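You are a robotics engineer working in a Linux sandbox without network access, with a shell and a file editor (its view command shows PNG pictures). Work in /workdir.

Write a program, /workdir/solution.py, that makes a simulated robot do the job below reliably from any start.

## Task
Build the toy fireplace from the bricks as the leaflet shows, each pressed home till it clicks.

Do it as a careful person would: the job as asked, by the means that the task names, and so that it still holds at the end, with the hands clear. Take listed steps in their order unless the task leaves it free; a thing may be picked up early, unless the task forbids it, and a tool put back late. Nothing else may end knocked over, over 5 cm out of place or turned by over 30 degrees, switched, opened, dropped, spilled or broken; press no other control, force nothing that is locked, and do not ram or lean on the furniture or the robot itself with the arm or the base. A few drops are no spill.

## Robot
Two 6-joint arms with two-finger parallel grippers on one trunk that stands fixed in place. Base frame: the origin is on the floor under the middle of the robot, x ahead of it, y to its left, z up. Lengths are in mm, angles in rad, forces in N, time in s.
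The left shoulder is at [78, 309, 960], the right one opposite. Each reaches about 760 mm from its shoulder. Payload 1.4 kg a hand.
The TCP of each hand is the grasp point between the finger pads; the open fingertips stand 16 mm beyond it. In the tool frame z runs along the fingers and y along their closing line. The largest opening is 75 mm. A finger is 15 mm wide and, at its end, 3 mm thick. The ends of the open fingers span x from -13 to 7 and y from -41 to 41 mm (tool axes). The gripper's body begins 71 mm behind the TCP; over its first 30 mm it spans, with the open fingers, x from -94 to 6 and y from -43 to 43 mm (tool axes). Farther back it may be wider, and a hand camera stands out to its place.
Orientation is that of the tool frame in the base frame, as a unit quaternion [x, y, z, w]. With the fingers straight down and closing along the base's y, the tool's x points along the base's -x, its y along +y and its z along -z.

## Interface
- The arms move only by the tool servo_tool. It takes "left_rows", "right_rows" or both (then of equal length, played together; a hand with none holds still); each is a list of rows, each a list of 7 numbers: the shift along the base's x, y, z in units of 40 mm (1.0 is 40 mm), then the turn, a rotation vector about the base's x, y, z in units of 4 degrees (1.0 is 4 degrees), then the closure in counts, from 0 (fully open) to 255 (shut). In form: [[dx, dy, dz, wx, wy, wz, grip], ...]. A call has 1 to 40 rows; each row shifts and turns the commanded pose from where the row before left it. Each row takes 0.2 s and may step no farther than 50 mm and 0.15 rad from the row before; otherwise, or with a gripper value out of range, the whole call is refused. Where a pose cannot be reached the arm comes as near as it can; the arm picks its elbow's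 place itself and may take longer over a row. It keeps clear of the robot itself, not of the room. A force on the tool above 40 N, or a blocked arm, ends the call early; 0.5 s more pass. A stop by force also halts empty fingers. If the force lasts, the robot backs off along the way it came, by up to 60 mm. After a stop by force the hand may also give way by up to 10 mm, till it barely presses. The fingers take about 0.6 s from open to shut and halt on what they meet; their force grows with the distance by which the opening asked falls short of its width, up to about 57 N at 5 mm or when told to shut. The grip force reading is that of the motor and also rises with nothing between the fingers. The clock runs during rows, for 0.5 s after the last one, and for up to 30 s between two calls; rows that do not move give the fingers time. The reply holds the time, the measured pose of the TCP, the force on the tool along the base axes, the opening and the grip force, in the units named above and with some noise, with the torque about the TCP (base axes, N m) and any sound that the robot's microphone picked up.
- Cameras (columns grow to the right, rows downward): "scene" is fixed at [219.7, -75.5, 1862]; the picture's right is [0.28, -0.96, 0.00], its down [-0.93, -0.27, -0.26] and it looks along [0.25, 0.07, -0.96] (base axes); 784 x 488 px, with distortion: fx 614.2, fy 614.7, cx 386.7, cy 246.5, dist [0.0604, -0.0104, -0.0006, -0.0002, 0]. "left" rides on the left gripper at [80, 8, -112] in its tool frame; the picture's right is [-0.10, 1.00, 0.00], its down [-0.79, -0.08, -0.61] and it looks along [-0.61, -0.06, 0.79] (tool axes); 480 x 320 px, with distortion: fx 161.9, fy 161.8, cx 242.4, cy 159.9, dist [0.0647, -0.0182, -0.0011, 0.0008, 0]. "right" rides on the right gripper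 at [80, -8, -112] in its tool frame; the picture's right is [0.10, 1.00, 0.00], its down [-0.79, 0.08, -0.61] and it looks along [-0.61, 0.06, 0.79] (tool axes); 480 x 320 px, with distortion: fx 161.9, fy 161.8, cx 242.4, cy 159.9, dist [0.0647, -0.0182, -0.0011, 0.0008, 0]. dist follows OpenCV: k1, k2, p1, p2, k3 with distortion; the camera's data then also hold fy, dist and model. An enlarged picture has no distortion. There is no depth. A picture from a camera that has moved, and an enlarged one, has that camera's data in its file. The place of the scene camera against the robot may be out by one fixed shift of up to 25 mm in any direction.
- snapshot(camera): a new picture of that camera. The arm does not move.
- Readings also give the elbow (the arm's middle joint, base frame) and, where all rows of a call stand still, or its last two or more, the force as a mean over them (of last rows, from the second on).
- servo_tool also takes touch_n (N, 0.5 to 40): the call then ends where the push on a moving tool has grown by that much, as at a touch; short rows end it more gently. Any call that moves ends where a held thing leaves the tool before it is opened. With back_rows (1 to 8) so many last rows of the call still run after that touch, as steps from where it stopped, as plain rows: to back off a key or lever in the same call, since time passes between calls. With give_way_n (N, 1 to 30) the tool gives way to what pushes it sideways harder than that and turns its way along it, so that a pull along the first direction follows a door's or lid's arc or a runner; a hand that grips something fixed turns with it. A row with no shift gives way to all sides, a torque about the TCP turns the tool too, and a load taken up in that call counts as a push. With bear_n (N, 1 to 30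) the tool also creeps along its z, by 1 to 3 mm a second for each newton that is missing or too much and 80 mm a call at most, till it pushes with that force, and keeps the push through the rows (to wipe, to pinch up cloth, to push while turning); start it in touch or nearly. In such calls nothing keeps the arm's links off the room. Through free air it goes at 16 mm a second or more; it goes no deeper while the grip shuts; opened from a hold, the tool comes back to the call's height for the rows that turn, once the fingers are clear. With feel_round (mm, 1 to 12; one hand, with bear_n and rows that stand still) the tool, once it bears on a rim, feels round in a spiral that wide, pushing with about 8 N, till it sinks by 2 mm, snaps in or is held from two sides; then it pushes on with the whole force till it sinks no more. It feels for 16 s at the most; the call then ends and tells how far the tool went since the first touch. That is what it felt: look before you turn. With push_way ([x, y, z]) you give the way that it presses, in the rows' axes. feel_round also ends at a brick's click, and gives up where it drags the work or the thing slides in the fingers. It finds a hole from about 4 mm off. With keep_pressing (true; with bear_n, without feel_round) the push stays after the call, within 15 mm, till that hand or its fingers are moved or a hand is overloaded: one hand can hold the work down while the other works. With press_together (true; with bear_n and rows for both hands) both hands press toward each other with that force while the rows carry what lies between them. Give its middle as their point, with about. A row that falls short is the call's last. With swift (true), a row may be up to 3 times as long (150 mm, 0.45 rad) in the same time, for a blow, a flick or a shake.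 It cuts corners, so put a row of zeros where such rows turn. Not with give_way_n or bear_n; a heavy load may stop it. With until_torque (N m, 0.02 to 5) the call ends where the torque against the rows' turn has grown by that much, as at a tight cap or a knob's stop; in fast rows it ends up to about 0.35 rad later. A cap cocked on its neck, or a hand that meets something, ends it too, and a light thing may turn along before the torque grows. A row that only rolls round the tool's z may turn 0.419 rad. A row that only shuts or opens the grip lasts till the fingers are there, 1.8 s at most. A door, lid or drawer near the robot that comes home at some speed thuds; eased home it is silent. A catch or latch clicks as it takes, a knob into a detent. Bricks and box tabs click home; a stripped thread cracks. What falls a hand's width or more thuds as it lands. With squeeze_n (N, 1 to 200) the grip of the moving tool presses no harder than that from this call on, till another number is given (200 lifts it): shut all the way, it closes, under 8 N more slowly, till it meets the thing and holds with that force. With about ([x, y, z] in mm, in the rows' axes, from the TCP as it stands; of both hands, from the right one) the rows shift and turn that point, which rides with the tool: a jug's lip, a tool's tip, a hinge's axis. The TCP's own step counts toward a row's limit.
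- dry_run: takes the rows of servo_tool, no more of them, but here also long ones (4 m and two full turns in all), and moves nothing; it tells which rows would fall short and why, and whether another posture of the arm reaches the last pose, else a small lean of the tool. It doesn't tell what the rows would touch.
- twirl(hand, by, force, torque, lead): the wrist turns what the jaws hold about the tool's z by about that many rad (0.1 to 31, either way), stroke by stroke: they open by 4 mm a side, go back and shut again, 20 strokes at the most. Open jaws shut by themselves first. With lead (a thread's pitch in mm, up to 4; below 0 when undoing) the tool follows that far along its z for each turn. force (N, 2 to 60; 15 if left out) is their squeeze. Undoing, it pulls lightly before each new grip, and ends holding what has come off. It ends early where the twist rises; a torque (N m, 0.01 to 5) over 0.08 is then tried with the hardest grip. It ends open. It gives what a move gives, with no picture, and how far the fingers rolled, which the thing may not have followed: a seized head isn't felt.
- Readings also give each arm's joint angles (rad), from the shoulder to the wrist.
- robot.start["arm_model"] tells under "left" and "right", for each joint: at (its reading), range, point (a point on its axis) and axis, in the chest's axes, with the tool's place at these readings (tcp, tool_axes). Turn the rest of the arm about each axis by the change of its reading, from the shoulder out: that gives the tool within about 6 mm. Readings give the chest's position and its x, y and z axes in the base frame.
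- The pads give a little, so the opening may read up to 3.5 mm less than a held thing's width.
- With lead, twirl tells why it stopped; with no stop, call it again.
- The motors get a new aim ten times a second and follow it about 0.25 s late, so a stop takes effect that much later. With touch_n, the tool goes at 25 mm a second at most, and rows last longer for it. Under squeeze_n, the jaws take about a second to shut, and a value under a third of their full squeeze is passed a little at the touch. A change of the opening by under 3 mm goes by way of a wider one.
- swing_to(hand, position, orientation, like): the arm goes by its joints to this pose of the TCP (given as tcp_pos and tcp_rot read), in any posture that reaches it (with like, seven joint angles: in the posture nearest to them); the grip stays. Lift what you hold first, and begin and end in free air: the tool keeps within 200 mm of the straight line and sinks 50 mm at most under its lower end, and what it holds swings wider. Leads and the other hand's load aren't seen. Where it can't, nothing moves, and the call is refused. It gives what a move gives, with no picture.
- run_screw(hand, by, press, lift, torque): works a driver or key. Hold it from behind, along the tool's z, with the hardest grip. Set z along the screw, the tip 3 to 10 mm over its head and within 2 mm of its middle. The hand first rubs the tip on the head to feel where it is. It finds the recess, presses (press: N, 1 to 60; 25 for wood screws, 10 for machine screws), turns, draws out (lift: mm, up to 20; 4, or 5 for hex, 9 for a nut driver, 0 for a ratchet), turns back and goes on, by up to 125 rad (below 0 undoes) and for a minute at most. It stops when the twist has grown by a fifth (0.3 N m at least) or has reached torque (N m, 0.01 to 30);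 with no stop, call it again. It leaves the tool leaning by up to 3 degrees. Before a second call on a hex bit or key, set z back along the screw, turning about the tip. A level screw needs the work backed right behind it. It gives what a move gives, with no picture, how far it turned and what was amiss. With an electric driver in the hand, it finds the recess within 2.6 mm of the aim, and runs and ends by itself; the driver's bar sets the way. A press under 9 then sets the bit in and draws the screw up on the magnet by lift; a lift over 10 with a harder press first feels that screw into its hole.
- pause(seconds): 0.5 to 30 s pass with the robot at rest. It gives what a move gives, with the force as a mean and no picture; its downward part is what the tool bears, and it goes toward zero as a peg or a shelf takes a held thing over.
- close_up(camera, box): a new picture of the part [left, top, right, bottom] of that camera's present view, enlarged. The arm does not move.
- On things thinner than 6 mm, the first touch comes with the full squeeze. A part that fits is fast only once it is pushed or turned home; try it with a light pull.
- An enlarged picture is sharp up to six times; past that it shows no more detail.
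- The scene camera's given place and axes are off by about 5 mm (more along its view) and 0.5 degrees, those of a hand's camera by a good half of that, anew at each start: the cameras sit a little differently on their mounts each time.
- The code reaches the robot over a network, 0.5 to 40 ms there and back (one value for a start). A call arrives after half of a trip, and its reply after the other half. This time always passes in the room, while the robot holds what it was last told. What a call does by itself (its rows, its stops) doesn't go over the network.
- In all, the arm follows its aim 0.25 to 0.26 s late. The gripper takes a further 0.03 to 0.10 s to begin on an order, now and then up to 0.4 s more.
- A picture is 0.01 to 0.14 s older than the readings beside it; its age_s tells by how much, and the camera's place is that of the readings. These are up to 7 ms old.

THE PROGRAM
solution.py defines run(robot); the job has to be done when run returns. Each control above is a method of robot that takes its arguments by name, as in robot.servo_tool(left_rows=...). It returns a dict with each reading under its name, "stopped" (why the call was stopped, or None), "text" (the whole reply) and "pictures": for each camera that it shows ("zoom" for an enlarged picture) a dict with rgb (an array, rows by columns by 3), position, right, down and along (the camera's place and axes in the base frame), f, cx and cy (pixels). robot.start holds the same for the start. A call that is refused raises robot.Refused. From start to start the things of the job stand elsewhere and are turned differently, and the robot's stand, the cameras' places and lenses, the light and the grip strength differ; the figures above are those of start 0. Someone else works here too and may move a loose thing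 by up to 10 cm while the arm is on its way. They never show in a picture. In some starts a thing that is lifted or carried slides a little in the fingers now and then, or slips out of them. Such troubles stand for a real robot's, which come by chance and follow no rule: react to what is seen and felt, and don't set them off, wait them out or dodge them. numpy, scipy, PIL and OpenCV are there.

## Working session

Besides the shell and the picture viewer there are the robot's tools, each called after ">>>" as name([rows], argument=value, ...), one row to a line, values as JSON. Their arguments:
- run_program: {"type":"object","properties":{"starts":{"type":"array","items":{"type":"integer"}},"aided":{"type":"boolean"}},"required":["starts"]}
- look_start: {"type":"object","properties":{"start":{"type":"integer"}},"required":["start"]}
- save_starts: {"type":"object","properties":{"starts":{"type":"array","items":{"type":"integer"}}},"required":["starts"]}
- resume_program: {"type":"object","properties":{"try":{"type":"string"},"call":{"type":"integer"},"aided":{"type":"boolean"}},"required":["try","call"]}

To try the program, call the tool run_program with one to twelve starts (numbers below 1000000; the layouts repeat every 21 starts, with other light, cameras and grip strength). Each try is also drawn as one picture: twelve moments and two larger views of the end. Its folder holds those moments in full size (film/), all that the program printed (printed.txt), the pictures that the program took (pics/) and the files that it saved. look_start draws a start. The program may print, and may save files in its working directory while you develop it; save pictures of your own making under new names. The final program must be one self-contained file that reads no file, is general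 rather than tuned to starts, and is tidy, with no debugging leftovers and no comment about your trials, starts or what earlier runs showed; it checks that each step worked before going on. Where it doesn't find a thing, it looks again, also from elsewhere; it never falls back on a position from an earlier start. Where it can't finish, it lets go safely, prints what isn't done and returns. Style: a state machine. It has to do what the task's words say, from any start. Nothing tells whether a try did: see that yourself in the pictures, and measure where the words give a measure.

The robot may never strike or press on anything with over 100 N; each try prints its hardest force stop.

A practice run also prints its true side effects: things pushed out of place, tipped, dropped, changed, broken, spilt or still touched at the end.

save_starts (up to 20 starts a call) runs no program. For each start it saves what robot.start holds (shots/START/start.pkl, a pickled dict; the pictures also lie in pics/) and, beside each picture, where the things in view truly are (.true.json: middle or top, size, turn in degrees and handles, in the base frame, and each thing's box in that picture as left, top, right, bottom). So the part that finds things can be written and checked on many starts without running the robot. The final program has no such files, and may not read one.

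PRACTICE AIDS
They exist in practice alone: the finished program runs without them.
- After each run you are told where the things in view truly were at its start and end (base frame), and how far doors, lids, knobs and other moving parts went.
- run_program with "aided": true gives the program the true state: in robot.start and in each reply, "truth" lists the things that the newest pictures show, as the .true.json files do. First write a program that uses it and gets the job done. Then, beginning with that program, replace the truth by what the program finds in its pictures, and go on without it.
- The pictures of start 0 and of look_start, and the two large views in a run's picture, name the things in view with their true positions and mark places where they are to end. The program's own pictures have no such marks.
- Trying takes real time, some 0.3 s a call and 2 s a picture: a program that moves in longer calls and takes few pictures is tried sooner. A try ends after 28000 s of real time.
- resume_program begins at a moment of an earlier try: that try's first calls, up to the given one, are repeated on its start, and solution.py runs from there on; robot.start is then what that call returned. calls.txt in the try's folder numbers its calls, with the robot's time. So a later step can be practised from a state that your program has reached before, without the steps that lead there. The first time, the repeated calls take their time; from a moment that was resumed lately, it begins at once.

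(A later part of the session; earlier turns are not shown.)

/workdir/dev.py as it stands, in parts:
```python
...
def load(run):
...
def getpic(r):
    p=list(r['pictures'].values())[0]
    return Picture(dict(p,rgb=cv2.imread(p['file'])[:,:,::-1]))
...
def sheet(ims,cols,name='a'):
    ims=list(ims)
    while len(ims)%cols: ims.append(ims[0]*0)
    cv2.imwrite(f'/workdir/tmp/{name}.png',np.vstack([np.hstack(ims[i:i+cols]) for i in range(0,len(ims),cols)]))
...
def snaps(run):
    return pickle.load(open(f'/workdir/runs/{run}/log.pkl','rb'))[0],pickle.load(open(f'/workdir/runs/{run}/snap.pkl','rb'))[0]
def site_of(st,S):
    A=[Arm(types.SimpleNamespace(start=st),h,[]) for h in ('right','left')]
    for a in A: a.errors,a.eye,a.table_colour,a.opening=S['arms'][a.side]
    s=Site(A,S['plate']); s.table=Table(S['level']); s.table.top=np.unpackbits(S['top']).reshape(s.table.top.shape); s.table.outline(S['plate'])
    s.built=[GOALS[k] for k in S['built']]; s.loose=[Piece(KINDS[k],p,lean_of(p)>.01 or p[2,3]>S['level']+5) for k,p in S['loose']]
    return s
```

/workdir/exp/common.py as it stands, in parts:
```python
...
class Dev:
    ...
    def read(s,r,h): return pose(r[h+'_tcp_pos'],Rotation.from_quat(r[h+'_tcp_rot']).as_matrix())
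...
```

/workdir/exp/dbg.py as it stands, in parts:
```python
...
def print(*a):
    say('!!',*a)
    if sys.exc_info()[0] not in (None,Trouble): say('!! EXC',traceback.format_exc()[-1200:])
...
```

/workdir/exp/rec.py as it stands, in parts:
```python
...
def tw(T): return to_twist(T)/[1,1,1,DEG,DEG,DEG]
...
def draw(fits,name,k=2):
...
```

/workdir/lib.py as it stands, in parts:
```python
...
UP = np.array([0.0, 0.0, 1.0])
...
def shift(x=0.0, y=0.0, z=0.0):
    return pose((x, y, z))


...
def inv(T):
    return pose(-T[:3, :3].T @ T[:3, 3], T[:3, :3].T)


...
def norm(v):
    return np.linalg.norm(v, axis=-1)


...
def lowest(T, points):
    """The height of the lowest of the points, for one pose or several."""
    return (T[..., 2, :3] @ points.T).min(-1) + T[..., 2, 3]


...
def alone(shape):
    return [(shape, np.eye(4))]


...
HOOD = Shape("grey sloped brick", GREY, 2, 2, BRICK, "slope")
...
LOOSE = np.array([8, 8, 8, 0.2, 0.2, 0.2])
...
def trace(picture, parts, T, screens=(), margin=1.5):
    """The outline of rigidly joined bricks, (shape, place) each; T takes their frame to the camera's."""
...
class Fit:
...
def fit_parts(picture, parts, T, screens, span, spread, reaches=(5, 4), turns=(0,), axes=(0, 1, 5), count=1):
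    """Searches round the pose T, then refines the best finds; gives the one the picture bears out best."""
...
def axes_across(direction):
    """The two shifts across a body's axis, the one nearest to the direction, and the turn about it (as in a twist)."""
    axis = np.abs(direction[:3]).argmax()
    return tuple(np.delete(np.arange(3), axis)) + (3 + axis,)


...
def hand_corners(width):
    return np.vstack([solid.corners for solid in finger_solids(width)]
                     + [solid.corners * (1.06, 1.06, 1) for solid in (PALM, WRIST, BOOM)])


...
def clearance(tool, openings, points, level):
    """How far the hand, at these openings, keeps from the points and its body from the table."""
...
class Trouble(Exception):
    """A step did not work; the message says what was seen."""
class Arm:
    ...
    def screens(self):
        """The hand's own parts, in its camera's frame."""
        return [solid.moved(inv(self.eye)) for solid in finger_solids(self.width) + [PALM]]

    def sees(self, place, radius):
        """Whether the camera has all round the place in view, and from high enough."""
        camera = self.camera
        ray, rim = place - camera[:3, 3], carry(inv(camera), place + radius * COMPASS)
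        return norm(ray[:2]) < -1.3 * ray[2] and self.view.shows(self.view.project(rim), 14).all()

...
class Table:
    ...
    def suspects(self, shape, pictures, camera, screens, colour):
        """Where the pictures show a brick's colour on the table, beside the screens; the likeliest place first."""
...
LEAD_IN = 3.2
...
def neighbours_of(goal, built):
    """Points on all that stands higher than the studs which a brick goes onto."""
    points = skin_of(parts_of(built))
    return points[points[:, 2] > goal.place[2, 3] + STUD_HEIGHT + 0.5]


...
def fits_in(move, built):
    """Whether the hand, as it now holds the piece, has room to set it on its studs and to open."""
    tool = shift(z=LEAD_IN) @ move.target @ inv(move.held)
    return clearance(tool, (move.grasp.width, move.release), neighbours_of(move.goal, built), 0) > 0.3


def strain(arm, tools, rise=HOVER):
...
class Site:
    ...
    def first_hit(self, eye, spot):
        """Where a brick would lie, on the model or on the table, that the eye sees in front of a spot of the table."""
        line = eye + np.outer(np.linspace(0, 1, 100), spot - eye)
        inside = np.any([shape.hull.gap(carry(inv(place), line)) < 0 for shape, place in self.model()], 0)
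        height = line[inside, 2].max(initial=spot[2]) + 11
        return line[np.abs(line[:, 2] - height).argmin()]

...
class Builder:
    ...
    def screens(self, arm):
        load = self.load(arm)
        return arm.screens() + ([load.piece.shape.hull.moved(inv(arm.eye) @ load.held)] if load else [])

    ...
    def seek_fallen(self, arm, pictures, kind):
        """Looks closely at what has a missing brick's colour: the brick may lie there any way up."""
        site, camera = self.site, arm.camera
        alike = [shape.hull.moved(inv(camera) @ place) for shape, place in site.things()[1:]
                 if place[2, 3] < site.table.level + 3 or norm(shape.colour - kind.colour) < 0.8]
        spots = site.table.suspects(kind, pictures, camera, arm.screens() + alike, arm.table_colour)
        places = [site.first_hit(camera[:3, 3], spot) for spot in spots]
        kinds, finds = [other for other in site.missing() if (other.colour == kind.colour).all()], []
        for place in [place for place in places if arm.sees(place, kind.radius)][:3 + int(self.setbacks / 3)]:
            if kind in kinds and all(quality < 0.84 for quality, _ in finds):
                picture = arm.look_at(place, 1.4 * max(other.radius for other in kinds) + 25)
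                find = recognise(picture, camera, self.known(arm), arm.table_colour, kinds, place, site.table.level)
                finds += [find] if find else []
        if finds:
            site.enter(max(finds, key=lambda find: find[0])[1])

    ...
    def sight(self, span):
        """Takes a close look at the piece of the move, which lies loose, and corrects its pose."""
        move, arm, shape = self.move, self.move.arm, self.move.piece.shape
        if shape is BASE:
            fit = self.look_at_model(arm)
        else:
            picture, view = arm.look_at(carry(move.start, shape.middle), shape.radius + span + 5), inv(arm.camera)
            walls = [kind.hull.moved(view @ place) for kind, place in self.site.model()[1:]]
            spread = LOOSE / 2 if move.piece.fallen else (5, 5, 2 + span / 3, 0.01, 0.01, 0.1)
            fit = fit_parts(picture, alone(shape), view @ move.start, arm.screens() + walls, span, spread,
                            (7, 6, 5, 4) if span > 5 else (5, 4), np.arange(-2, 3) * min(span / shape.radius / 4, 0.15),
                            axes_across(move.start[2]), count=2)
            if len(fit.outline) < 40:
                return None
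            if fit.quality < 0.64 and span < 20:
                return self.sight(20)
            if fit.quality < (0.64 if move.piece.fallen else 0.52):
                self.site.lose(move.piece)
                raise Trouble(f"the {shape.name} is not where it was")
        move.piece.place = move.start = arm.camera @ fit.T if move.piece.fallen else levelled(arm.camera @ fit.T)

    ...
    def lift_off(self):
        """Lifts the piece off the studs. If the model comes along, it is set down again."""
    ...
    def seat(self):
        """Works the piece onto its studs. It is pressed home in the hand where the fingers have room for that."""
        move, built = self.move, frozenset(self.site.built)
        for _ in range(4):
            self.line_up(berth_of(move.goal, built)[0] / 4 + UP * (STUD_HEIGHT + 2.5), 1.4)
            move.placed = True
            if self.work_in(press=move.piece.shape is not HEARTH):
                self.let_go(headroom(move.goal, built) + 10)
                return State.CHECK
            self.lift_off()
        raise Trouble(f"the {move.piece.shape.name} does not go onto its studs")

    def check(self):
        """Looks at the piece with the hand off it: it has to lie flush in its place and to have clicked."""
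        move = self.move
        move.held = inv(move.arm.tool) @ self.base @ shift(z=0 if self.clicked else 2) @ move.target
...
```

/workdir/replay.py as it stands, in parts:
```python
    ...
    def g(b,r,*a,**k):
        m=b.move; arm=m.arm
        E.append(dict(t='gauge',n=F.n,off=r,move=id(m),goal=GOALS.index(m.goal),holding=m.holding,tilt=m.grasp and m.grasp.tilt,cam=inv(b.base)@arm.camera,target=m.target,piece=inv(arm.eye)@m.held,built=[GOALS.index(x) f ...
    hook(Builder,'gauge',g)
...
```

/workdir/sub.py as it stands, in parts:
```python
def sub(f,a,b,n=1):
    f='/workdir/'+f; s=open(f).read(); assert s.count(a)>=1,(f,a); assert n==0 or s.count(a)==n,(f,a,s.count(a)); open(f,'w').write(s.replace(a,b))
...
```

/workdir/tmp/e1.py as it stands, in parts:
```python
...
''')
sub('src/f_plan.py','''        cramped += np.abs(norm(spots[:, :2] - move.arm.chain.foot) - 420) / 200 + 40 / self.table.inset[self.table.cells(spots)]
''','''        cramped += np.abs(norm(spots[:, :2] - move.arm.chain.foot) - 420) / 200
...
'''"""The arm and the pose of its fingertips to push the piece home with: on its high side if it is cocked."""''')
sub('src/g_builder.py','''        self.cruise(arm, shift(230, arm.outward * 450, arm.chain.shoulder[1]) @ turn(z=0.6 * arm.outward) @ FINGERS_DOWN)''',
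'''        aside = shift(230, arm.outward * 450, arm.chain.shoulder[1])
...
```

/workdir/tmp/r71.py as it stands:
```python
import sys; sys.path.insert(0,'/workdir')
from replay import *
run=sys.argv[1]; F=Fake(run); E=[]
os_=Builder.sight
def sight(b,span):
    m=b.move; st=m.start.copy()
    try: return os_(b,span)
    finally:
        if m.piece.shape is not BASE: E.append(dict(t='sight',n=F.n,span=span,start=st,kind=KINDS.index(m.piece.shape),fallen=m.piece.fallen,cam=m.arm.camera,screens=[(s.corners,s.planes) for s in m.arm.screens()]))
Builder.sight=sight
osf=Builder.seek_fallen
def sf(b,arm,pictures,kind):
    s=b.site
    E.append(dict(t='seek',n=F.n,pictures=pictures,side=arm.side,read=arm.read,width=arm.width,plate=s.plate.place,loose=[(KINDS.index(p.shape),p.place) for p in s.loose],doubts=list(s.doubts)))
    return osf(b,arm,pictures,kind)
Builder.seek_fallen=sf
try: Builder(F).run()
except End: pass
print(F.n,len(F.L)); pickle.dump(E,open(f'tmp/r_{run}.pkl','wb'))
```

```bash
cd /workdir && sleep 420; cat tmp/r71.out tmp/r72.out; ls -la tmp/r_036*; ls tmp/*.py | head -100 | tr '\n' ' '; ls exp
```

```text
RAKE: the brown 2x4 plate is not where it was
CARRY: 'Arm' object has no attribute 'force'
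diverged at 164 close_up servo_tool
036_start72 164 1136
tmp/a1.py tmp/a2.py tmp/a3.py tmp/a4.py tmp/a5.py tmp/cal1.py tmp/cal2.py tmp/crop.py tmp/d1.py tmp/e1.py tmp/e2.py tmp/e3.py tmp/e4.py tmp/e5.py tmp/e6.py tmp/e7.py tmp/f1.py tmp/f2.py tmp/fing.py tmp/fr.py tmp/g1.py tmp/g2.py tmp/h1.py tmp/h2.py tmp/h3.py tmp/h4.py tmp/h5.py tmp/h6.py tmp/h7.py tmp/hdr.py tmp/i1.py tmp/lib019.py tmp/pl.py tmp/pl2.py tmp/pl3.py tmp/pl4.py tmp/q1.py tmp/q2.py tmp/qs.py tmp/r71.py tmp/sm.py tmp/sv.py tmp/sv2.py tmp/sv3.py tmp/t.py tmp/t1.py tmp/t2.py tmp/t3.py tmp/tips.py tmp/unused.py tmp/v67.py tmp/y1.py calib.py
cfg.py
common.py
dbg.py
drop.py
floor.py
phys0.py
phys1.py
push.py
rec.py
restore.py
small.py
starts.py
surv.pyls: cannot access 'tmp/r_036*': No such file or directory
```

```bash
cd /workdir && sed -i 's/,force=arm.force//' replay.py && cat > tmp/s71.py <<'E'
import sys; sys.path.insert(0,'/workdir')
from dev import *
run='036_start71'; st,L=load(run); _,SN=snaps(run); ims=[]
for n in (801,811):
    s=site_of(st,dict(SN)[n]); a=s.arms[0]; piece=[p for p in s.loose if p.fallen][0]
    p=getpic(L[n+1][2]); a.read=p.read@inv(a.mount); a.width=L[n][2]['right_width']
    T=inv(a.camera)@piece.place
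    f0=Fit(T,trace(p,alone(HOOD),T,a.screens()))
    span=9
    f1=fit_parts(p,alone(HOOD),T,a.screens(),span,LOOSE/2,(7,6,5,4),np.arange(-2,3)*min(span/HOOD.radius/4,.15),axes_across(piece.place[2]),count=2)
    f2=fit_parts(p,alone(HOOD),T,a.screens(),span,LOOSE/2,(7,6,5,4),np.arange(-2,3)*min(span/HOOD.radius/4,.15),axes_across(inv(T)[:3,3]),count=2)
    for f in (f0,f1,f2): print(n,'%.2f'%f.quality,tw(inv(T)@f.T)); ims.append(draw([f],None,1.3))
sheet(ims,3)
E
./py tmp/s71.py
```

```text
801 0.19 [0. 0. 0. 0. 0. 0.]
801 0.49 [ 2.04 -1.49  0.05 -0.13  0.36  1.23]
801 0.87 [ 1.76 -1.25 -2.61  0.15 -0.64  2.  ]
811 0.16 [0. 0. 0. 0. 0. 0.]
811 0.56 [ 1.94 -0.64 -0.01 -0.85 -1.81  3.65]
811 0.86 [ 1.74 -1.02 -2.99 -0.5  -0.06  1.99]
```

View /workdir/tmp/a.png

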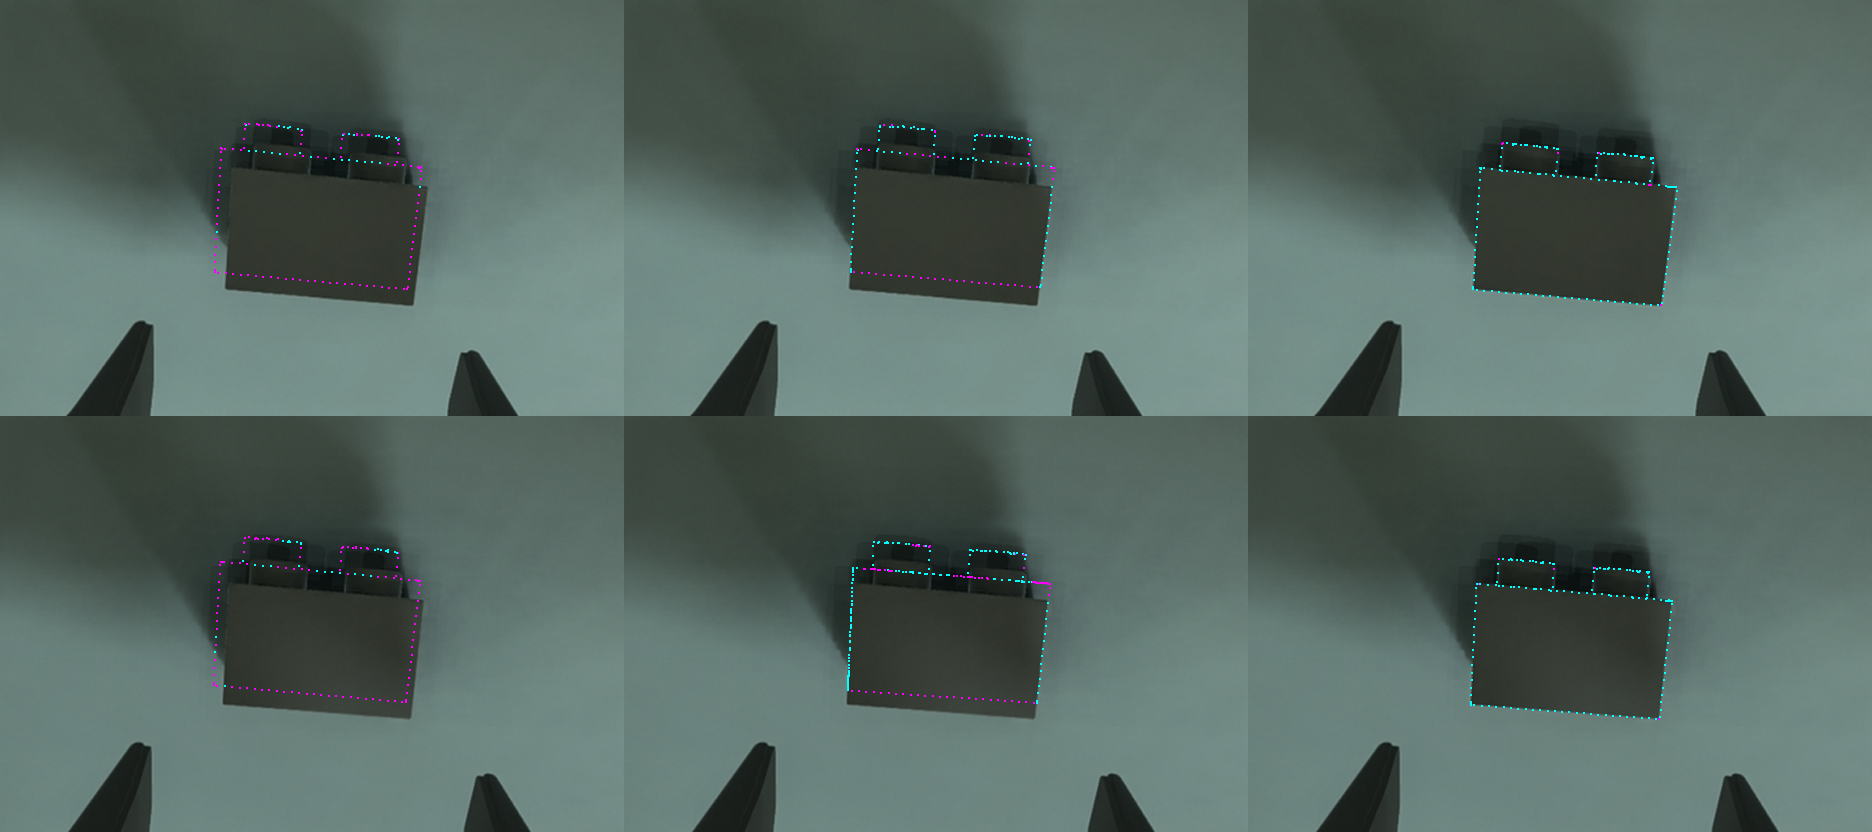

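```bash
cd /workdir && pkill -f r71.py; cat > tmp/e2.py <<'E'
import sys; sys.path.insert(0,'/workdir')
from sub import *
sub('src/g_builder.py','''            spread = LOOSE / 2 if move.piece.fallen else (5, 5, 2 + span / 3, 0.01, 0.01, 0.1)
''','''            spread, normal = (5, 5, 2 + span / 3, 0.01, 0.01, 0.1), UP
            if move.piece.fallen:
                spread, normal = LOOSE / 2, inv(view @ move.start)[:3, 3]
''')
sub('src/g_builder.py','axes_across(move.start[2])','axes_across(normal)')
sub('src/g_builder.py','''        """Looks closely at what has a missing brick's colour: the brick may lie there any way up."""
        site, camera = self.site, arm.camera
''','''        """Looks closely at what is not explained or has a missing brick's colour: it may lie there any way up."""
        site, camera, places = self.site, arm.camera, []
''')
sub('src/g_builder.py','''        spots = site.table.suspects(kind, pictures, camera, arm.screens() + alike, arm.table_colour)
        places = [site.first_hit(camera[:3, 3], spot) for spot in spots]
''','''        suspects = site.table.suspects(kind, pictures, camera, arm.screens() + alike, arm.table_colour)
        for spots, most in ((site.doubts[::-1], 2), (suspects, 3 + int(self.setbacks / 3))):
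            places += [place for place in (site.first_hit(camera[:3, 3], spot) for spot in spots)
                       if arm.sees(place, kind.radius) and all(norm(place - other) > 6 for other in places)][:most]
''')
sub('src/g_builder.py','''        for place in [place for place in places if arm.sees(place, kind.radius)][:3 + int(self.setbacks / 3)]:
''','''        for place in places:
''')
sub('src/f_plan.py','''    tool = shift(z=LEAD_IN) @ move.target @ inv(move.held)
    return clearance(tool, (move.grasp.width, move.release), neighbours_of(move.goal, built), 0) > 0.3
''','''    tool = shift(z=LEAD_IN) @ move.target @ inv(move.held)
    return (lowest(inv(move.held), hand_corners(move.grasp.width)) > -1
            and clearance(tool, (move.grasp.width, move.release), neighbours_of(move.goal, built), 0) > 0.3)
''')
sub('src/g_builder.py','''            self.lift_off()
        raise Trouble(f"the {move.piece.shape.name} does not go onto its studs")
''','''            self.lift_off()
            if not fits_in(move, built):
                break
        move.goal = None
        raise Trouble(f"the {move.piece.shape.name} does not go onto its studs")
''')
E
python3 tmp/e2.py; cat src/[a-z]_*.py > lib.py; grep -l "drops(" tmp/*.py; ls runs/022*/drop.pkl; grep -c " any " runs/0*/log.txt | grep -v ":0"
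```

```text
tmp/d1.py
tmp/f1.py
tmp/f2.py
runs/022_start27/drop.pkl
runs/022_start29/drop.pkl
runs/022_start4/drop.pkl
runs/025_start4/log.txt:38
runs/029_start27/log.txt:3
runs/030_start37/log.txt:2
runs/030_start40/log.txt:1
runs/030_start47/log.txt:1
runs/034_start41/log.txt:4
runs/034_start44/log.txt:1
runs/034_start53/log.txt:1
runs/036_start71/log.txt:50
```

```bash
cd /workdir && cat tmp/f2.py; grep -h " any " runs/0{25,29,30,34}*/log.txt | cut -c1-150
```

```text
from dev import *
from f1 import NAME
ims=[]
for run in ('022_start27','022_start29','022_start4'):
    S,D,T,off,st=drops(run)
    tb=Table(S['level']); tb.top=np.unpackbits(S['top']).reshape(tb.top.shape); tb.outline(S['plate'])
    known=[(KINDS[k],p) for k,p in S['loose']]
    W=[d for d in D if d['place'] is None]
    truth=[([v for k,v in NAME.items() if n.startswith(k)],n,p+off) for n,p in T]
    truth=[(s[0],n,p) for s,n,p in truth if s and p[2]>700 and (int(n.split()[-1])>0 or p[2]-S['level']>14)]
    for a,b in zip(W[::2],W[1::2]):
        cam=a['camera']; out=[]
        for shape,n,p in truth:
            px=[d['pic'].project(carry(inv(cam),p)) for d in (a,b)]
            ray=p-cam[:3,3]
            if not any(d['pic'].shows(x,25) for d,x in zip((a,b),px)) or norm(ray[:2])>-1.3*ray[2]: continue
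            t=time.time()
            s=tb.suspects(shape,[a['pic'],b['pic']],cam,a['screens']+[k.hull.moved(inv(cam)@P) for k,P in known],a['colour'])
            s=cam[:3,3]+(s-cam[:3,3])*ray[2]/(S['level']-cam[2,3])
            dd=norm(np.cross(s-p,unit(ray)))
            out.append('%s:%s'%(shape.name[:7],'%d/%d d%.0f'%(dd.argmin(),len(s),dd.min()) if len(s) else 'NONE'))
        print(run[-2:],a['n'],a['tag'][0],*out,sep='  ')
     109 any ['black 1x4 brick'] [373 -73 753] [0.77] h -10.8
     110 any ['black 1x4 brick'] [486 -25 753] [0.74] h -8.6
     111 any ['black 1x4 brick'] [409 -339 753] [0.68] h -20.8
     112 any ['red 2x2 brick'] [409 -234 753] [0.88] h -2.9 red 2x2 brick [403.1 -231.9 758.8] lean 91 True
     113 any ['white 1x2 brick'] [370 -41 758] [0.78] h -0.4 white 1x2 brick [364.5 -26.8 760.1] lean 111 True
     114 any ['brown 2x4 plate'] [479 -1 753] [0.90] h -2.4 brown 2x4 plate [483.8 -1.5 754.3] lean 14 True
     115 any ['grey sloped brick'] [375 -59 753] [0.83] h -16.6
     123 any ['black 1x4 brick'] [517 610 753] [0.56] h -26.1
     124 any ['black 1x4 brick'] [428 610 753] [0.52] h -4.4
     125 any ['black 1x4 brick'] [498 197 753] [0.62] h -13.3
     126 any ['red 2x2 brick'] [570 279 753] [0.92] h -1.2 red 2x2 brick [578.1 281.4 755.6] lean 180 True
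     127 any ['white 1x2 brick'] [505 178 753] [0.85] h -0.6 white 1x2 brick [503.0 182.4 750.7] lean 90 True
     133 any ['red 2x2 brick'] [651 359 755] [0.90] h -1.4 red 2x2 brick [637.2 358.3 758.7] lean 90 True
     138 any ['black 1x4 brick'] [580 -266 753] [0.72] h 2.0 black 1x4 brick [593.4 -277.4 756.6] lean 139 True
     139 any ['grey sloped brick'] [599 -295 753] [0.89] h -2.3
     140 any ['grey sloped brick'] [597 -257 753] [0.77] h -10.4
     146 any ['grey sloped brick'] [261 -101 753] [0.88] h -1.6 grey sloped brick [250.6 -112.8 750.4] lean 140 True
     151 any ['yellow round brick'] [215 -185 753] [0.91] h -0.0 yellow round brick [217.4 -185.4 750.5] lean 91 True
     160 any ['orange sloped brick'] [274 -361 755] [0.93] h -2.1 orange sloped brick [267.2 -359.1 750.3] lean 140 True
     169 any ['yellow round brick'] [257 82 755] [0.92] h 1.3 yellow round brick [256.8 80.9 750.5] lean 90 True
     218 any ['white 1x2 brick'] [361 -20 764] [0.72] h 4.2 white 1x2 brick [370.4 -21.1 755.8] lean 122 True
     254 any ['red 2x2 brick'] [488 323 754] [0.88] h -0.5 red 2x2 brick [481.3 327.7 758.9] lean 90 True
     274 any ['white 1x2 brick'] [467 420 754] [0.79] h 1.1 white 1x2 brick [467.2 419.1 750.9] lean 90 True
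     292 any ['red 2x2 brick'] [425 510 755] [0.86] h 0.4 red 2x2 brick [421.5 502.5 758.8] lean 90 True
     306 any ['black 1x4 brick'] [601 -644 753] [0.64] h -22.6
     307 any ['black 1x4 brick'] [646 -644 753] [0.59] h -26.9
     308 any ['black 1x4 brick'] [723 -313 753] [0.56] h -42.5
     326 any ['grey sloped brick'] [472 -567 753] [0.85] h -0.6 grey sloped brick [463.1 -551.7 750.2] lean 139 True
     380 any ['yellow round brick'] [461 -376 755] [0.87] h -2.4 yellow round brick [461.6 -375.8 750.5] lean 90 True
     473 any ['grey sloped brick'] [335 84 753] [0.76] h 6.7 grey sloped brick [330.7 80.8 770.2] lean 44 True
     505 any ['grey sloped brick'] [605 93 755] [0.66] h -19.0
     506 any ['grey sloped brick'] [334 77 755] [0.73] h 3.1 grey sloped brick [334.2 61.5 762.1] lean 64 True
     519 any ['grey sloped brick'] [564 -13 755] [0.53] h -7.7
     520 any ['grey sloped brick'] [639 102 755] [0.62] h -2.9
     521 any ['grey sloped brick'] [284 110 755] [0.61] h -4.1
     522 any ['grey sloped brick'] [598 33 755] [0.71] h -6.0 grey sloped brick [600.9 34.5 755.0] lean 134 True
     534 any ['grey sloped brick'] [567 -20 754] [0.57] h -6.7
     535 any ['grey sloped brick'] [605 -51 754] [0.68] h -6.9
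     7 any ['white 1x2 brick'] [631 -285 751] [0.64] h -4.5
     8 any ['white 1x2 brick'] [638 -233 751] [0.83] h -1.3 white 1x2 brick [624.9 -248.2 756.8] lean 91 True
     23 any ['white 1x2 brick'] [584 -240 749] [0.88] h 3.1 white 1x2 brick [579.1 -239.2 747.4] lean 89 True
     773 any ['yellow round brick'] [567 -201 752] [0.68] h 0.0
     786 any ['yellow round brick'] [575 -202 751] [0.85] h -2.7 yellow round brick [572.7 -201.7 748.9] lean 89 True
     117 any ['black 1x4 brick'] [636 156 750] [0.86] h -0.8 black 1x4 brick [638.7 153.9 747.2] lean 90 True
     821 any ['yellow round brick'] [336 213 754] [0.53] h 6.0
     90 any ['white arch'] [311 -394 753] [0.88] h 0.7 white arch [311.1 -370.7 752.8] lean 0 False
     91 any ['brown 2x4 plate'] [272 -258 753] [0.70] h -25.1
     95 any ['brown 2x4 plate'] [264 -296 752] [0.62] h -6.3
     102 any ['brown 2x4 plate'] [262 19 753] [0.66] h -33.6
     710 any ['yellow round brick'] [371 -139 751] [0.89] h -2.6 yellow round brick [369.6 -143.0 748.6] lean 91 True
     408 any ['white arch'] [437 -435 751] [0.87] h -0.9 white arch [423.0 -453.1 750.9] lean 0 False
```

```bash
cd /workdir && ls && wc -l src/*.py && diff -r src035 src | head -150
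```

```text
__pycache__
build.sh
dev.py
exp
final035.py
lg.sh
lib.py
mkrestore.py
mkstarts.py
mont.py
ns.py
pics
pics.py
py
replay.py
runs
seg.sh
shots
show.sh
sl.py
solution.py
src
src019
src021
src026
src030
src034
src035
st.py
start0
sub.py
tmp
tr.sh
run 017 (2 of 6): drag works; brick sat 3 mm higher in fingers than at last sight (hand had not sunk; 2-3.5 mm shifts in pad plane occur in many starts) broke in-hand fit; model hid loose brick from camera at pick
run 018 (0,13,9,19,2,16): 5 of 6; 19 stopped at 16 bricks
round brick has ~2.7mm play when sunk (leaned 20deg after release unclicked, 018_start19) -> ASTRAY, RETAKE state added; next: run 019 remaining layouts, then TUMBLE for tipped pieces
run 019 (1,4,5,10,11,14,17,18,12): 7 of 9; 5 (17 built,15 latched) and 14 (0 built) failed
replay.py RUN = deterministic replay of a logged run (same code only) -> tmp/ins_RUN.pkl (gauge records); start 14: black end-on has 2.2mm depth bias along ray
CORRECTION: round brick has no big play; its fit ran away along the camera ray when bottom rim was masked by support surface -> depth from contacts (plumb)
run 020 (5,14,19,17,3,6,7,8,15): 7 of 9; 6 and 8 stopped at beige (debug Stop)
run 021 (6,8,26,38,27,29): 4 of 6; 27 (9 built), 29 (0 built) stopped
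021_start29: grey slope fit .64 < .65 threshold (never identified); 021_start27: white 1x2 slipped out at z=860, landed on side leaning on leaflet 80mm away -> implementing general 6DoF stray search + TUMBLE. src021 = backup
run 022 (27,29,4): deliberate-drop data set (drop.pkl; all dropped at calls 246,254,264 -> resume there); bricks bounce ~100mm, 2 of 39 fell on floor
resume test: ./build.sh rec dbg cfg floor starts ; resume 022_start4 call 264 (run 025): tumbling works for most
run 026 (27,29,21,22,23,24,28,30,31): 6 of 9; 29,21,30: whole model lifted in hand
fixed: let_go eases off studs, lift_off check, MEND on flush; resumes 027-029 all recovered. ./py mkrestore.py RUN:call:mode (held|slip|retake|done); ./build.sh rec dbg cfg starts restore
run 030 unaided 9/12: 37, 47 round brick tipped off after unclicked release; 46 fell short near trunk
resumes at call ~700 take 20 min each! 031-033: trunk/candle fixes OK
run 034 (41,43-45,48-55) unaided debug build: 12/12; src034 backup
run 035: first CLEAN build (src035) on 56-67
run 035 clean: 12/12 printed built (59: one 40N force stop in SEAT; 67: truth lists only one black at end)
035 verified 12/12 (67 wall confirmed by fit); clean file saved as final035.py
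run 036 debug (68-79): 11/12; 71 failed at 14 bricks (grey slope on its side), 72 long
   173 src/a_base.py
   152 src/b_shapes.py
   350 src/c_vision.py
   259 src/d_arm.py
   210 src/e_table.py
   559 src/f_plan.py
   771 src/g_builder.py
  2474 total
diff -r src035/f_plan.py src/f_plan.py
178c178,179
<     return clearance(tool, (move.grasp.width, move.release), neighbours_of(move.goal, built), 0) > 0.3
---
>     return (lowest(inv(move.held), hand_corners(move.grasp.width)) > -1
>             and clearance(tool, (move.grasp.width, move.release), neighbours_of(move.goal, built), 0) > 0.3)
diff -r src035/g_builder.py src/g_builder.py
199,200c199,200
<         """Looks closely at what has a missing brick's colour: the brick may lie there any way up."""
<         site, camera = self.site, arm.camera
---
>         """Looks closely at what is not explained or has a missing brick's colour: it may lie there any way up."""
>         site, camera, places = self.site, arm.camera, []
203,204c203,206
<         spots = site.table.suspects(kind, pictures, camera, arm.screens() + alike, arm.table_colour)
<         places = [site.first_hit(camera[:3, 3], spot) for spot in spots]
---
>         suspects = site.table.suspects(kind, pictures, camera, arm.screens() + alike, arm.table_colour)
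>         for spots, most in ((site.doubts[::-1], 2), (suspects, 3 + int(self.setbacks / 3))):
>             places += [place for place in (site.first_hit(camera[:3, 3], spot) for spot in spots)
>                        if arm.sees(place, kind.radius) and all(norm(place - other) > 6 for other in places)][:most]
206c208
<         for place in [place for place in places if arm.sees(place, kind.radius)][:3 + int(self.setbacks / 3)]:
---
>         for place in places:
236c238,240
<             spread = LOOSE / 2 if move.piece.fallen else (5, 5, 2 + span / 3, 0.01, 0.01, 0.1)
---
>             spread, normal = (5, 5, 2 + span / 3, 0.01, 0.01, 0.1), UP
>             if move.piece.fallen:
>                 spread, normal = LOOSE / 2, inv(view @ move.start)[:3, 3]
239c243
<                             axes_across(move.start[2]), count=2)
---
>                             axes_across(normal), count=2)
636a641,643
>             if not fits_in(move, built):
>                 break
>         move.goal = None
```

```bash
cd /workdir && cat src/e_table.py
```

```text
# ---------------------------------------------------------------- the table and what lies on it

def tint(rgb):
    """A colour without its brightness."""
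    logs = np.log(np.asarray(rgb, float) + 8)
    return logs - logs.mean(-1, keepdims=True)


def disc(radius):
    return cv2.getStructuringElement(cv2.MORPH_ELLIPSE, (2 * int(round(radius)) + 1,) * 2)


def silhouette(picture, solids, grow=0):
    """The pixels that the solids (camera frame) cover."""
    mask = np.zeros(picture.rgb.shape[:2], np.uint8)
    for solid in solids:
        if solid.corners[:, 2].max() > 20:
            pixels = np.clip(picture.project(solid.corners), -30000, 30000)
            cv2.fillConvexPoly(mask, cv2.convexHull(pixels.round().astype(np.int32)), 1)
    return cv2.dilate(mask, disc(grow))


def colour_round(picture, T):
    """The table's colour round the base plate, which has the pose T in the camera's frame."""
    outer, inner = (silhouette(picture, [Solid(carry(T, BASE.corners * scale))]) for scale in (1.5, 1.15))
    return np.median(picture.rgb[outer > inner], 0)


def bare_table(picture, colour):
    """The pixels of the large smooth regions that have the table's tint."""
    logs = np.log(cv2.GaussianBlur(picture.soft, (0, 0), 0.9))
    steep = np.sqrt(sum(cv2.Sobel(logs, cv2.CV_32F, *way) ** 2 for way in ((1, 0), (0, 1))).mean(2)) / 8
    off = norm(tint(cv2.GaussianBlur(picture.rgb, (0, 0), 1.5)) - tint(colour))
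    smooth = cv2.morphologyEx(((steep < 0.028) & (off < 0.14)).astype(np.uint8), cv2.MORPH_OPEN, disc(2))
    count, labels, stats, _ = cv2.connectedComponentsWithStats(smooth, connectivity=4)
    large = [k for k in range(1, count) if stats[k, cv2.CC_STAT_AREA] > 3000 and np.median(off[labels == k]) < 0.07]
    return cv2.dilate(np.isin(labels, large).astype(np.uint8), disc(1))


def bare_and_colour(picture, colour):
    """The pixels of the bare table, and its colour in this picture."""
    bare = bare_table(picture, colour) > 0
    return bare, np.median(picture.rgb[bare], 0) if bare.any() else colour


def unlikeness(rgb, table, shape):
    """How far colours are from a brick's, going by the table's colour; under 1 they may be the brick's."""
    brightness = np.log((rgb.mean(-1) + 8) / (table.mean() + 8))
    off = np.hypot(norm(tint(rgb) - tint(table) - shape.colour[:3]), 0.4 * (brightness - shape.colour[3]))
    return off / (0.15 + 0.2 * norm(shape.colour))


def coloured_like(shape, picture, colour):
    bare, table = bare_and_colour(picture, colour)
    return ((unlikeness(picture.soft - 20, table, shape) < 1) & ~bare).astype(np.uint8)


class Piece:
    """A loose brick and its pose. It is fallen unless it stands upright on the table."""

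    def __init__(self, shape, place, fallen=False):
        self.shape, self.place, self.fallen, self.failures = shape, place, fallen, 0

    @property
    def middle(self):
        return carry(self.place, self.shape.middle)


class Table:
    """A map of where the table's top was seen."""

    CELL, SIZE = 2.5, (480, 880)

    def __init__(self, level):
        self.level = level
        self.frame = shift(0, -self.CELL * self.SIZE[1] / 2, level) @ np.diag([self.CELL, self.CELL, 1, 1])
        self.top = self.bare = np.zeros(self.SIZE[::-1], np.uint8)
        self.fence, self.inset = np.zeros((0, 3)), np.zeros(self.top.shape)

    def places(self, mask):
        return carry(self.frame, np.c_[columns, rows, 0 * rows])

    def flat(self, picture, camera, mask):
        """A mask of the picture, laid on the map."""
        H = picture.lens @ (inv(camera) @ self.frame)[:3][:, [0, 1, 3]]
        ahead = H[2, 0] * np.arange(self.SIZE[0]) + H[2, 1] * np.arange(self.SIZE[1])[:, None] + H[2, 2] > 0
        return cv2.warpPerspective(mask, H, self.SIZE, flags=cv2.WARP_INVERSE_MAP | cv2.INTER_NEAREST) * ahead

    def add(self, pictures, camera, screens, colour, known):
        """Enters pictures from one place. Gives the middle and radius of each small patch that is not explained."""
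        bare, hidden, viewed = (np.zeros_like(self.top) for _ in range(3))
        solids = screens + [shape.hull.moved(inv(camera) @ place) for shape, place in known]
        for picture in pictures:
            hand = silhouette(picture, screens, 4)
            bare |= self.flat(picture, camera, bare_table(picture, colour) & ~hand)
            hidden |= self.flat(picture, camera, silhouette(picture, solids, 4))
            viewed |= self.flat(picture, camera, 1 - hand)
        self.top, self.bare = self.top | bare, cv2.erode(bare, disc(2))
        patches = cv2.morphologyEx(bare, cv2.MORPH_CLOSE, disc(40 / self.CELL)) & viewed & ~bare & ~hidden
        count, labels = cv2.connectedComponents(cv2.morphologyEx(patches, cv2.MORPH_OPEN, disc(2)))
        found = [self.places(labels == k) for k in range(1, count)]
        return [(p.mean(0), norm(p - p.mean(0)).max()) for p in found if len(p) * self.CELL ** 2 > 200]

    def suspects(self, shape, pictures, camera, screens, colour):
        """Where the pictures show a brick's colour on the table, beside the screens; the likeliest place first."""
        masks = [coloured_like(shape, picture, colour) & ~silhouette(picture, screens, 3) for picture in pictures]
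        like = np.any([self.flat(picture, camera, mask) for picture, mask in zip(pictures, masks)], 0)
        like = cv2.morphologyEx(like.astype(np.float32), cv2.MORPH_OPEN, disc(1))
        like *= cv2.dilate((self.inset > 0).astype(np.uint8), disc(30 / self.CELL))
        near, wide = (cv2.GaussianBlur(like, (0, 0), share * shape.radius / self.CELL) for share in (0.5, 1.3))
        peaks = (near >= cv2.dilate(near, disc(shape.radius / self.CELL))) & (near > 0.15)
        return self.places(peaks)[np.argsort((1.5 * wide - near)[peaks])]

    def lacks(self, piece, camera):
        """Whether the last pictures showed bare table where they should have shown the piece."""
        rays = carry(piece.place, piece.shape.skin) - camera[:3, 3]
        return self.bare[self.cells(camera[:3, 3] + rays * (self.level - camera[2, 3]) / rays[:, 2:])].mean() > 0.8

    def outline(self, base):
        """Finds the table's edges. All but the near one count as a fence: the leaflet or a wall may stand there."""
        corners = carry(np.linalg.inv(self.frame) @ base, BASE.corners * 1.3)[:, :2].astype(np.int32)
        cv2.fillConvexPoly(self.top, cv2.convexHull(corners), 1)
        top = cv2.morphologyEx(self.top, cv2.MORPH_CLOSE, disc(40 / self.CELL))
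        labels = cv2.connectedComponents(top)[1]
        top = (labels == labels[tuple(corners.mean(0).astype(int)[::-1])]).astype(np.uint8)
        self.inset = cv2.distanceTransform(top, cv2.DIST_L2, 5) * self.CELL
        soft = cv2.GaussianBlur(top.astype(np.float32), (0, 0), 8)
        rim = top > cv2.erode(top, disc(1))
        outward = -unit(np.stack(np.gradient(soft)[::-1] + (0 * soft,), -1)[rim])
        far = np.flatnonzero(outward[:, 0] > -0.5)[::3]
        self.fence = np.vstack([self.places(rim)[far] + height * (UP + 0.2 * outward[far] * (1, 0, 0))
                                for height in (5, 25, 50, 80, 110, 140, 170, 200, 230)])

    def cells(self, points):
        cells = carry(np.linalg.inv(self.frame), points)[..., :2].round().astype(int)
        cells = np.clip(cells, 0, np.array(self.SIZE) - 1)
        return cells[..., 1], cells[..., 0]


def find_studs(picture, T, span, screens):
    """The tops of the upright studs round the pose T (camera frame), in groups that lie on one grid."""
    outline = Outline(picture, np.vstack([ring_samples(0 * UP, r, 16) for r in (STUD_BORE, STUD_RADIUS)]))
    finds = outline.search(T, span, max(norm(T[:3, 3]) / picture.f, span / 110), count=60)
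    finds = [outline.refine(find, (2, 2), (2, 2, 1e-3, 1e-4, 1e-4, 1e-4)) for find in finds]
    hidden, studs = silhouette(picture, screens), []
    for support, stud in sorted(((outline.support(find).mean(), find[:3, 3]) for find in finds), key=lambda s: -s[0]):
        pixel = picture.project(stud)
        if (support > 0.62 and picture.shows(pixel) and not hidden[int(pixel[1]), int(pixel[0])]
                and all(norm(stud - other) > 10 for other in studs)):
            studs.append(stud)
    studs = np.reshape(studs, (-1, 3))
    count, labels = connected_components(np.abs(norm(studs[:, None] - studs) - PITCH) < 1.6)
    return [studs[labels == k] for k in range(count)]


def poses_on(shape, studs):
    """The upright poses of a shape that account for most of the studs (their tops), and for most of its own."""
    nearest = studs[np.abs(norm(studs - studs[0]) - PITCH).argmin()] - studs[0]
    own, found = shape.studs + UP * STUD_HEIGHT, []
    for yaw, first in itertools.product(np.arange(0, shape.period - 0.1, np.pi / 2), own):
        T = shift(*studs[0]) @ turn(z=np.arctan2(nearest[1], nearest[0]) + yaw) @ shift(*-first)
        mine, seen = np.nonzero(norm(carry(T, own)[:, None] - studs) < 5)
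        if len(mine) >= max(0.6 * len(own), 0.65 * len(studs)):
            a, b = own[mine] - own[mine].mean(0), studs[seen] - studs[seen].mean(0)
            spin = turn(z=np.arctan2(np.cross(a, b)[:, 2].sum(), dot(a, b).sum()))
            found.append((len(mine), shift(*studs[seen].mean(0)) @ spin @ shift(*-own[mine].mean(0))))
    return [T for count, T in found if count == max(count for count, _ in found)]


def identify(picture, camera, screens, colour, place, span):
    """The bricks that stand upright on the table within the span of the place."""
    table, view, found = bare_and_colour(picture, colour)[1], inv(camera), []
    for studs in find_studs(picture, view @ shift(*place + UP * 17), span, screens):
        rims = studs[:, None] + ring_samples(0 * UP, (STUD_BORE + STUD_RADIUS) / 2, 12)[:, :3] @ view[:3, :3].T
        columns, rows = np.clip(picture.project(rims.reshape(-1, 3)).round(), 0, picture.size - 1).astype(int).T
        rgb, options = np.median(picture.rgb[rows, columns], 0), []
        for shape in KINDS:
            unlike = unlikeness(rgb, table, shape)
            tops = on_level(picture, camera, picture.project(studs), place[2] + shape.height + STUD_HEIGHT)
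            for T in poses_on(shape, tops) if unlike < 1 else ():
                fit = fit_parts(picture, alone(shape), view @ T, screens, 0, (4, 4, 4, 0.01, 0.01, 0.1), (4, 4))
                if fit.quality > 0.59:
                    options.append(((fit.support - 0.5).sum() * (1 - 0.4 * unlike), shape, fit))
        if options:
            _, shape, fit = max(options, key=lambda option: option[0])
            surround = carry(fit.T, shape.hull.corners + 7 * unit(shape.hull.corners * (1, 1, 0)))
            if (picture.shows(picture.project(surround)).all()
                    and len(fit.outline) > 0.9 * len(trace(picture, alone(shape), fit.T))
                    and np.abs(carry(camera @ fit.T, shape.corners) - place)[:, :2].max() < span):
                found.append(Piece(shape, levelled(camera @ fit.T, place[2])))
    return found


def recognise(picture, camera, screens, colour, kinds, place, level):
    """The brick of one of the kinds that lies at the place, whichever way up, after how plain it is; else None."""
    fits = {kind: find_any_way_up(picture, kind, carry(inv(camera), place), screens) for kind in kinds}
    shape, fit = max(fits.items(), key=lambda item: (item[1].support - 0.6).sum())
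    T = camera @ fit.T
    ray, height = (T - camera)[:3, 3], lowest(T, shape.hull.corners) - level
    if fit.quality < 0.75 or len(fit.outline) < 0.7 * len(trace(picture, alone(shape), fit.T)) or height < -7:
        return None
    inside = picture.rgb[silhouette(picture, [solid.moved(fit.T) for solid in shape.solids]) > 0]
    if np.mean(unlikeness(inside, bare_and_colour(picture, colour)[1], shape) < 1) < 0.25:
        return None
    if height < 5.5:
        T = pose(-ray * height / ray[2]) @ T
    upright = height < 5.5 and lean_of(T) < 6 * DEG
    return fit.quality, Piece(shape, levelled(T, level)) if upright else Piece(shape, T, fallen=True)
```

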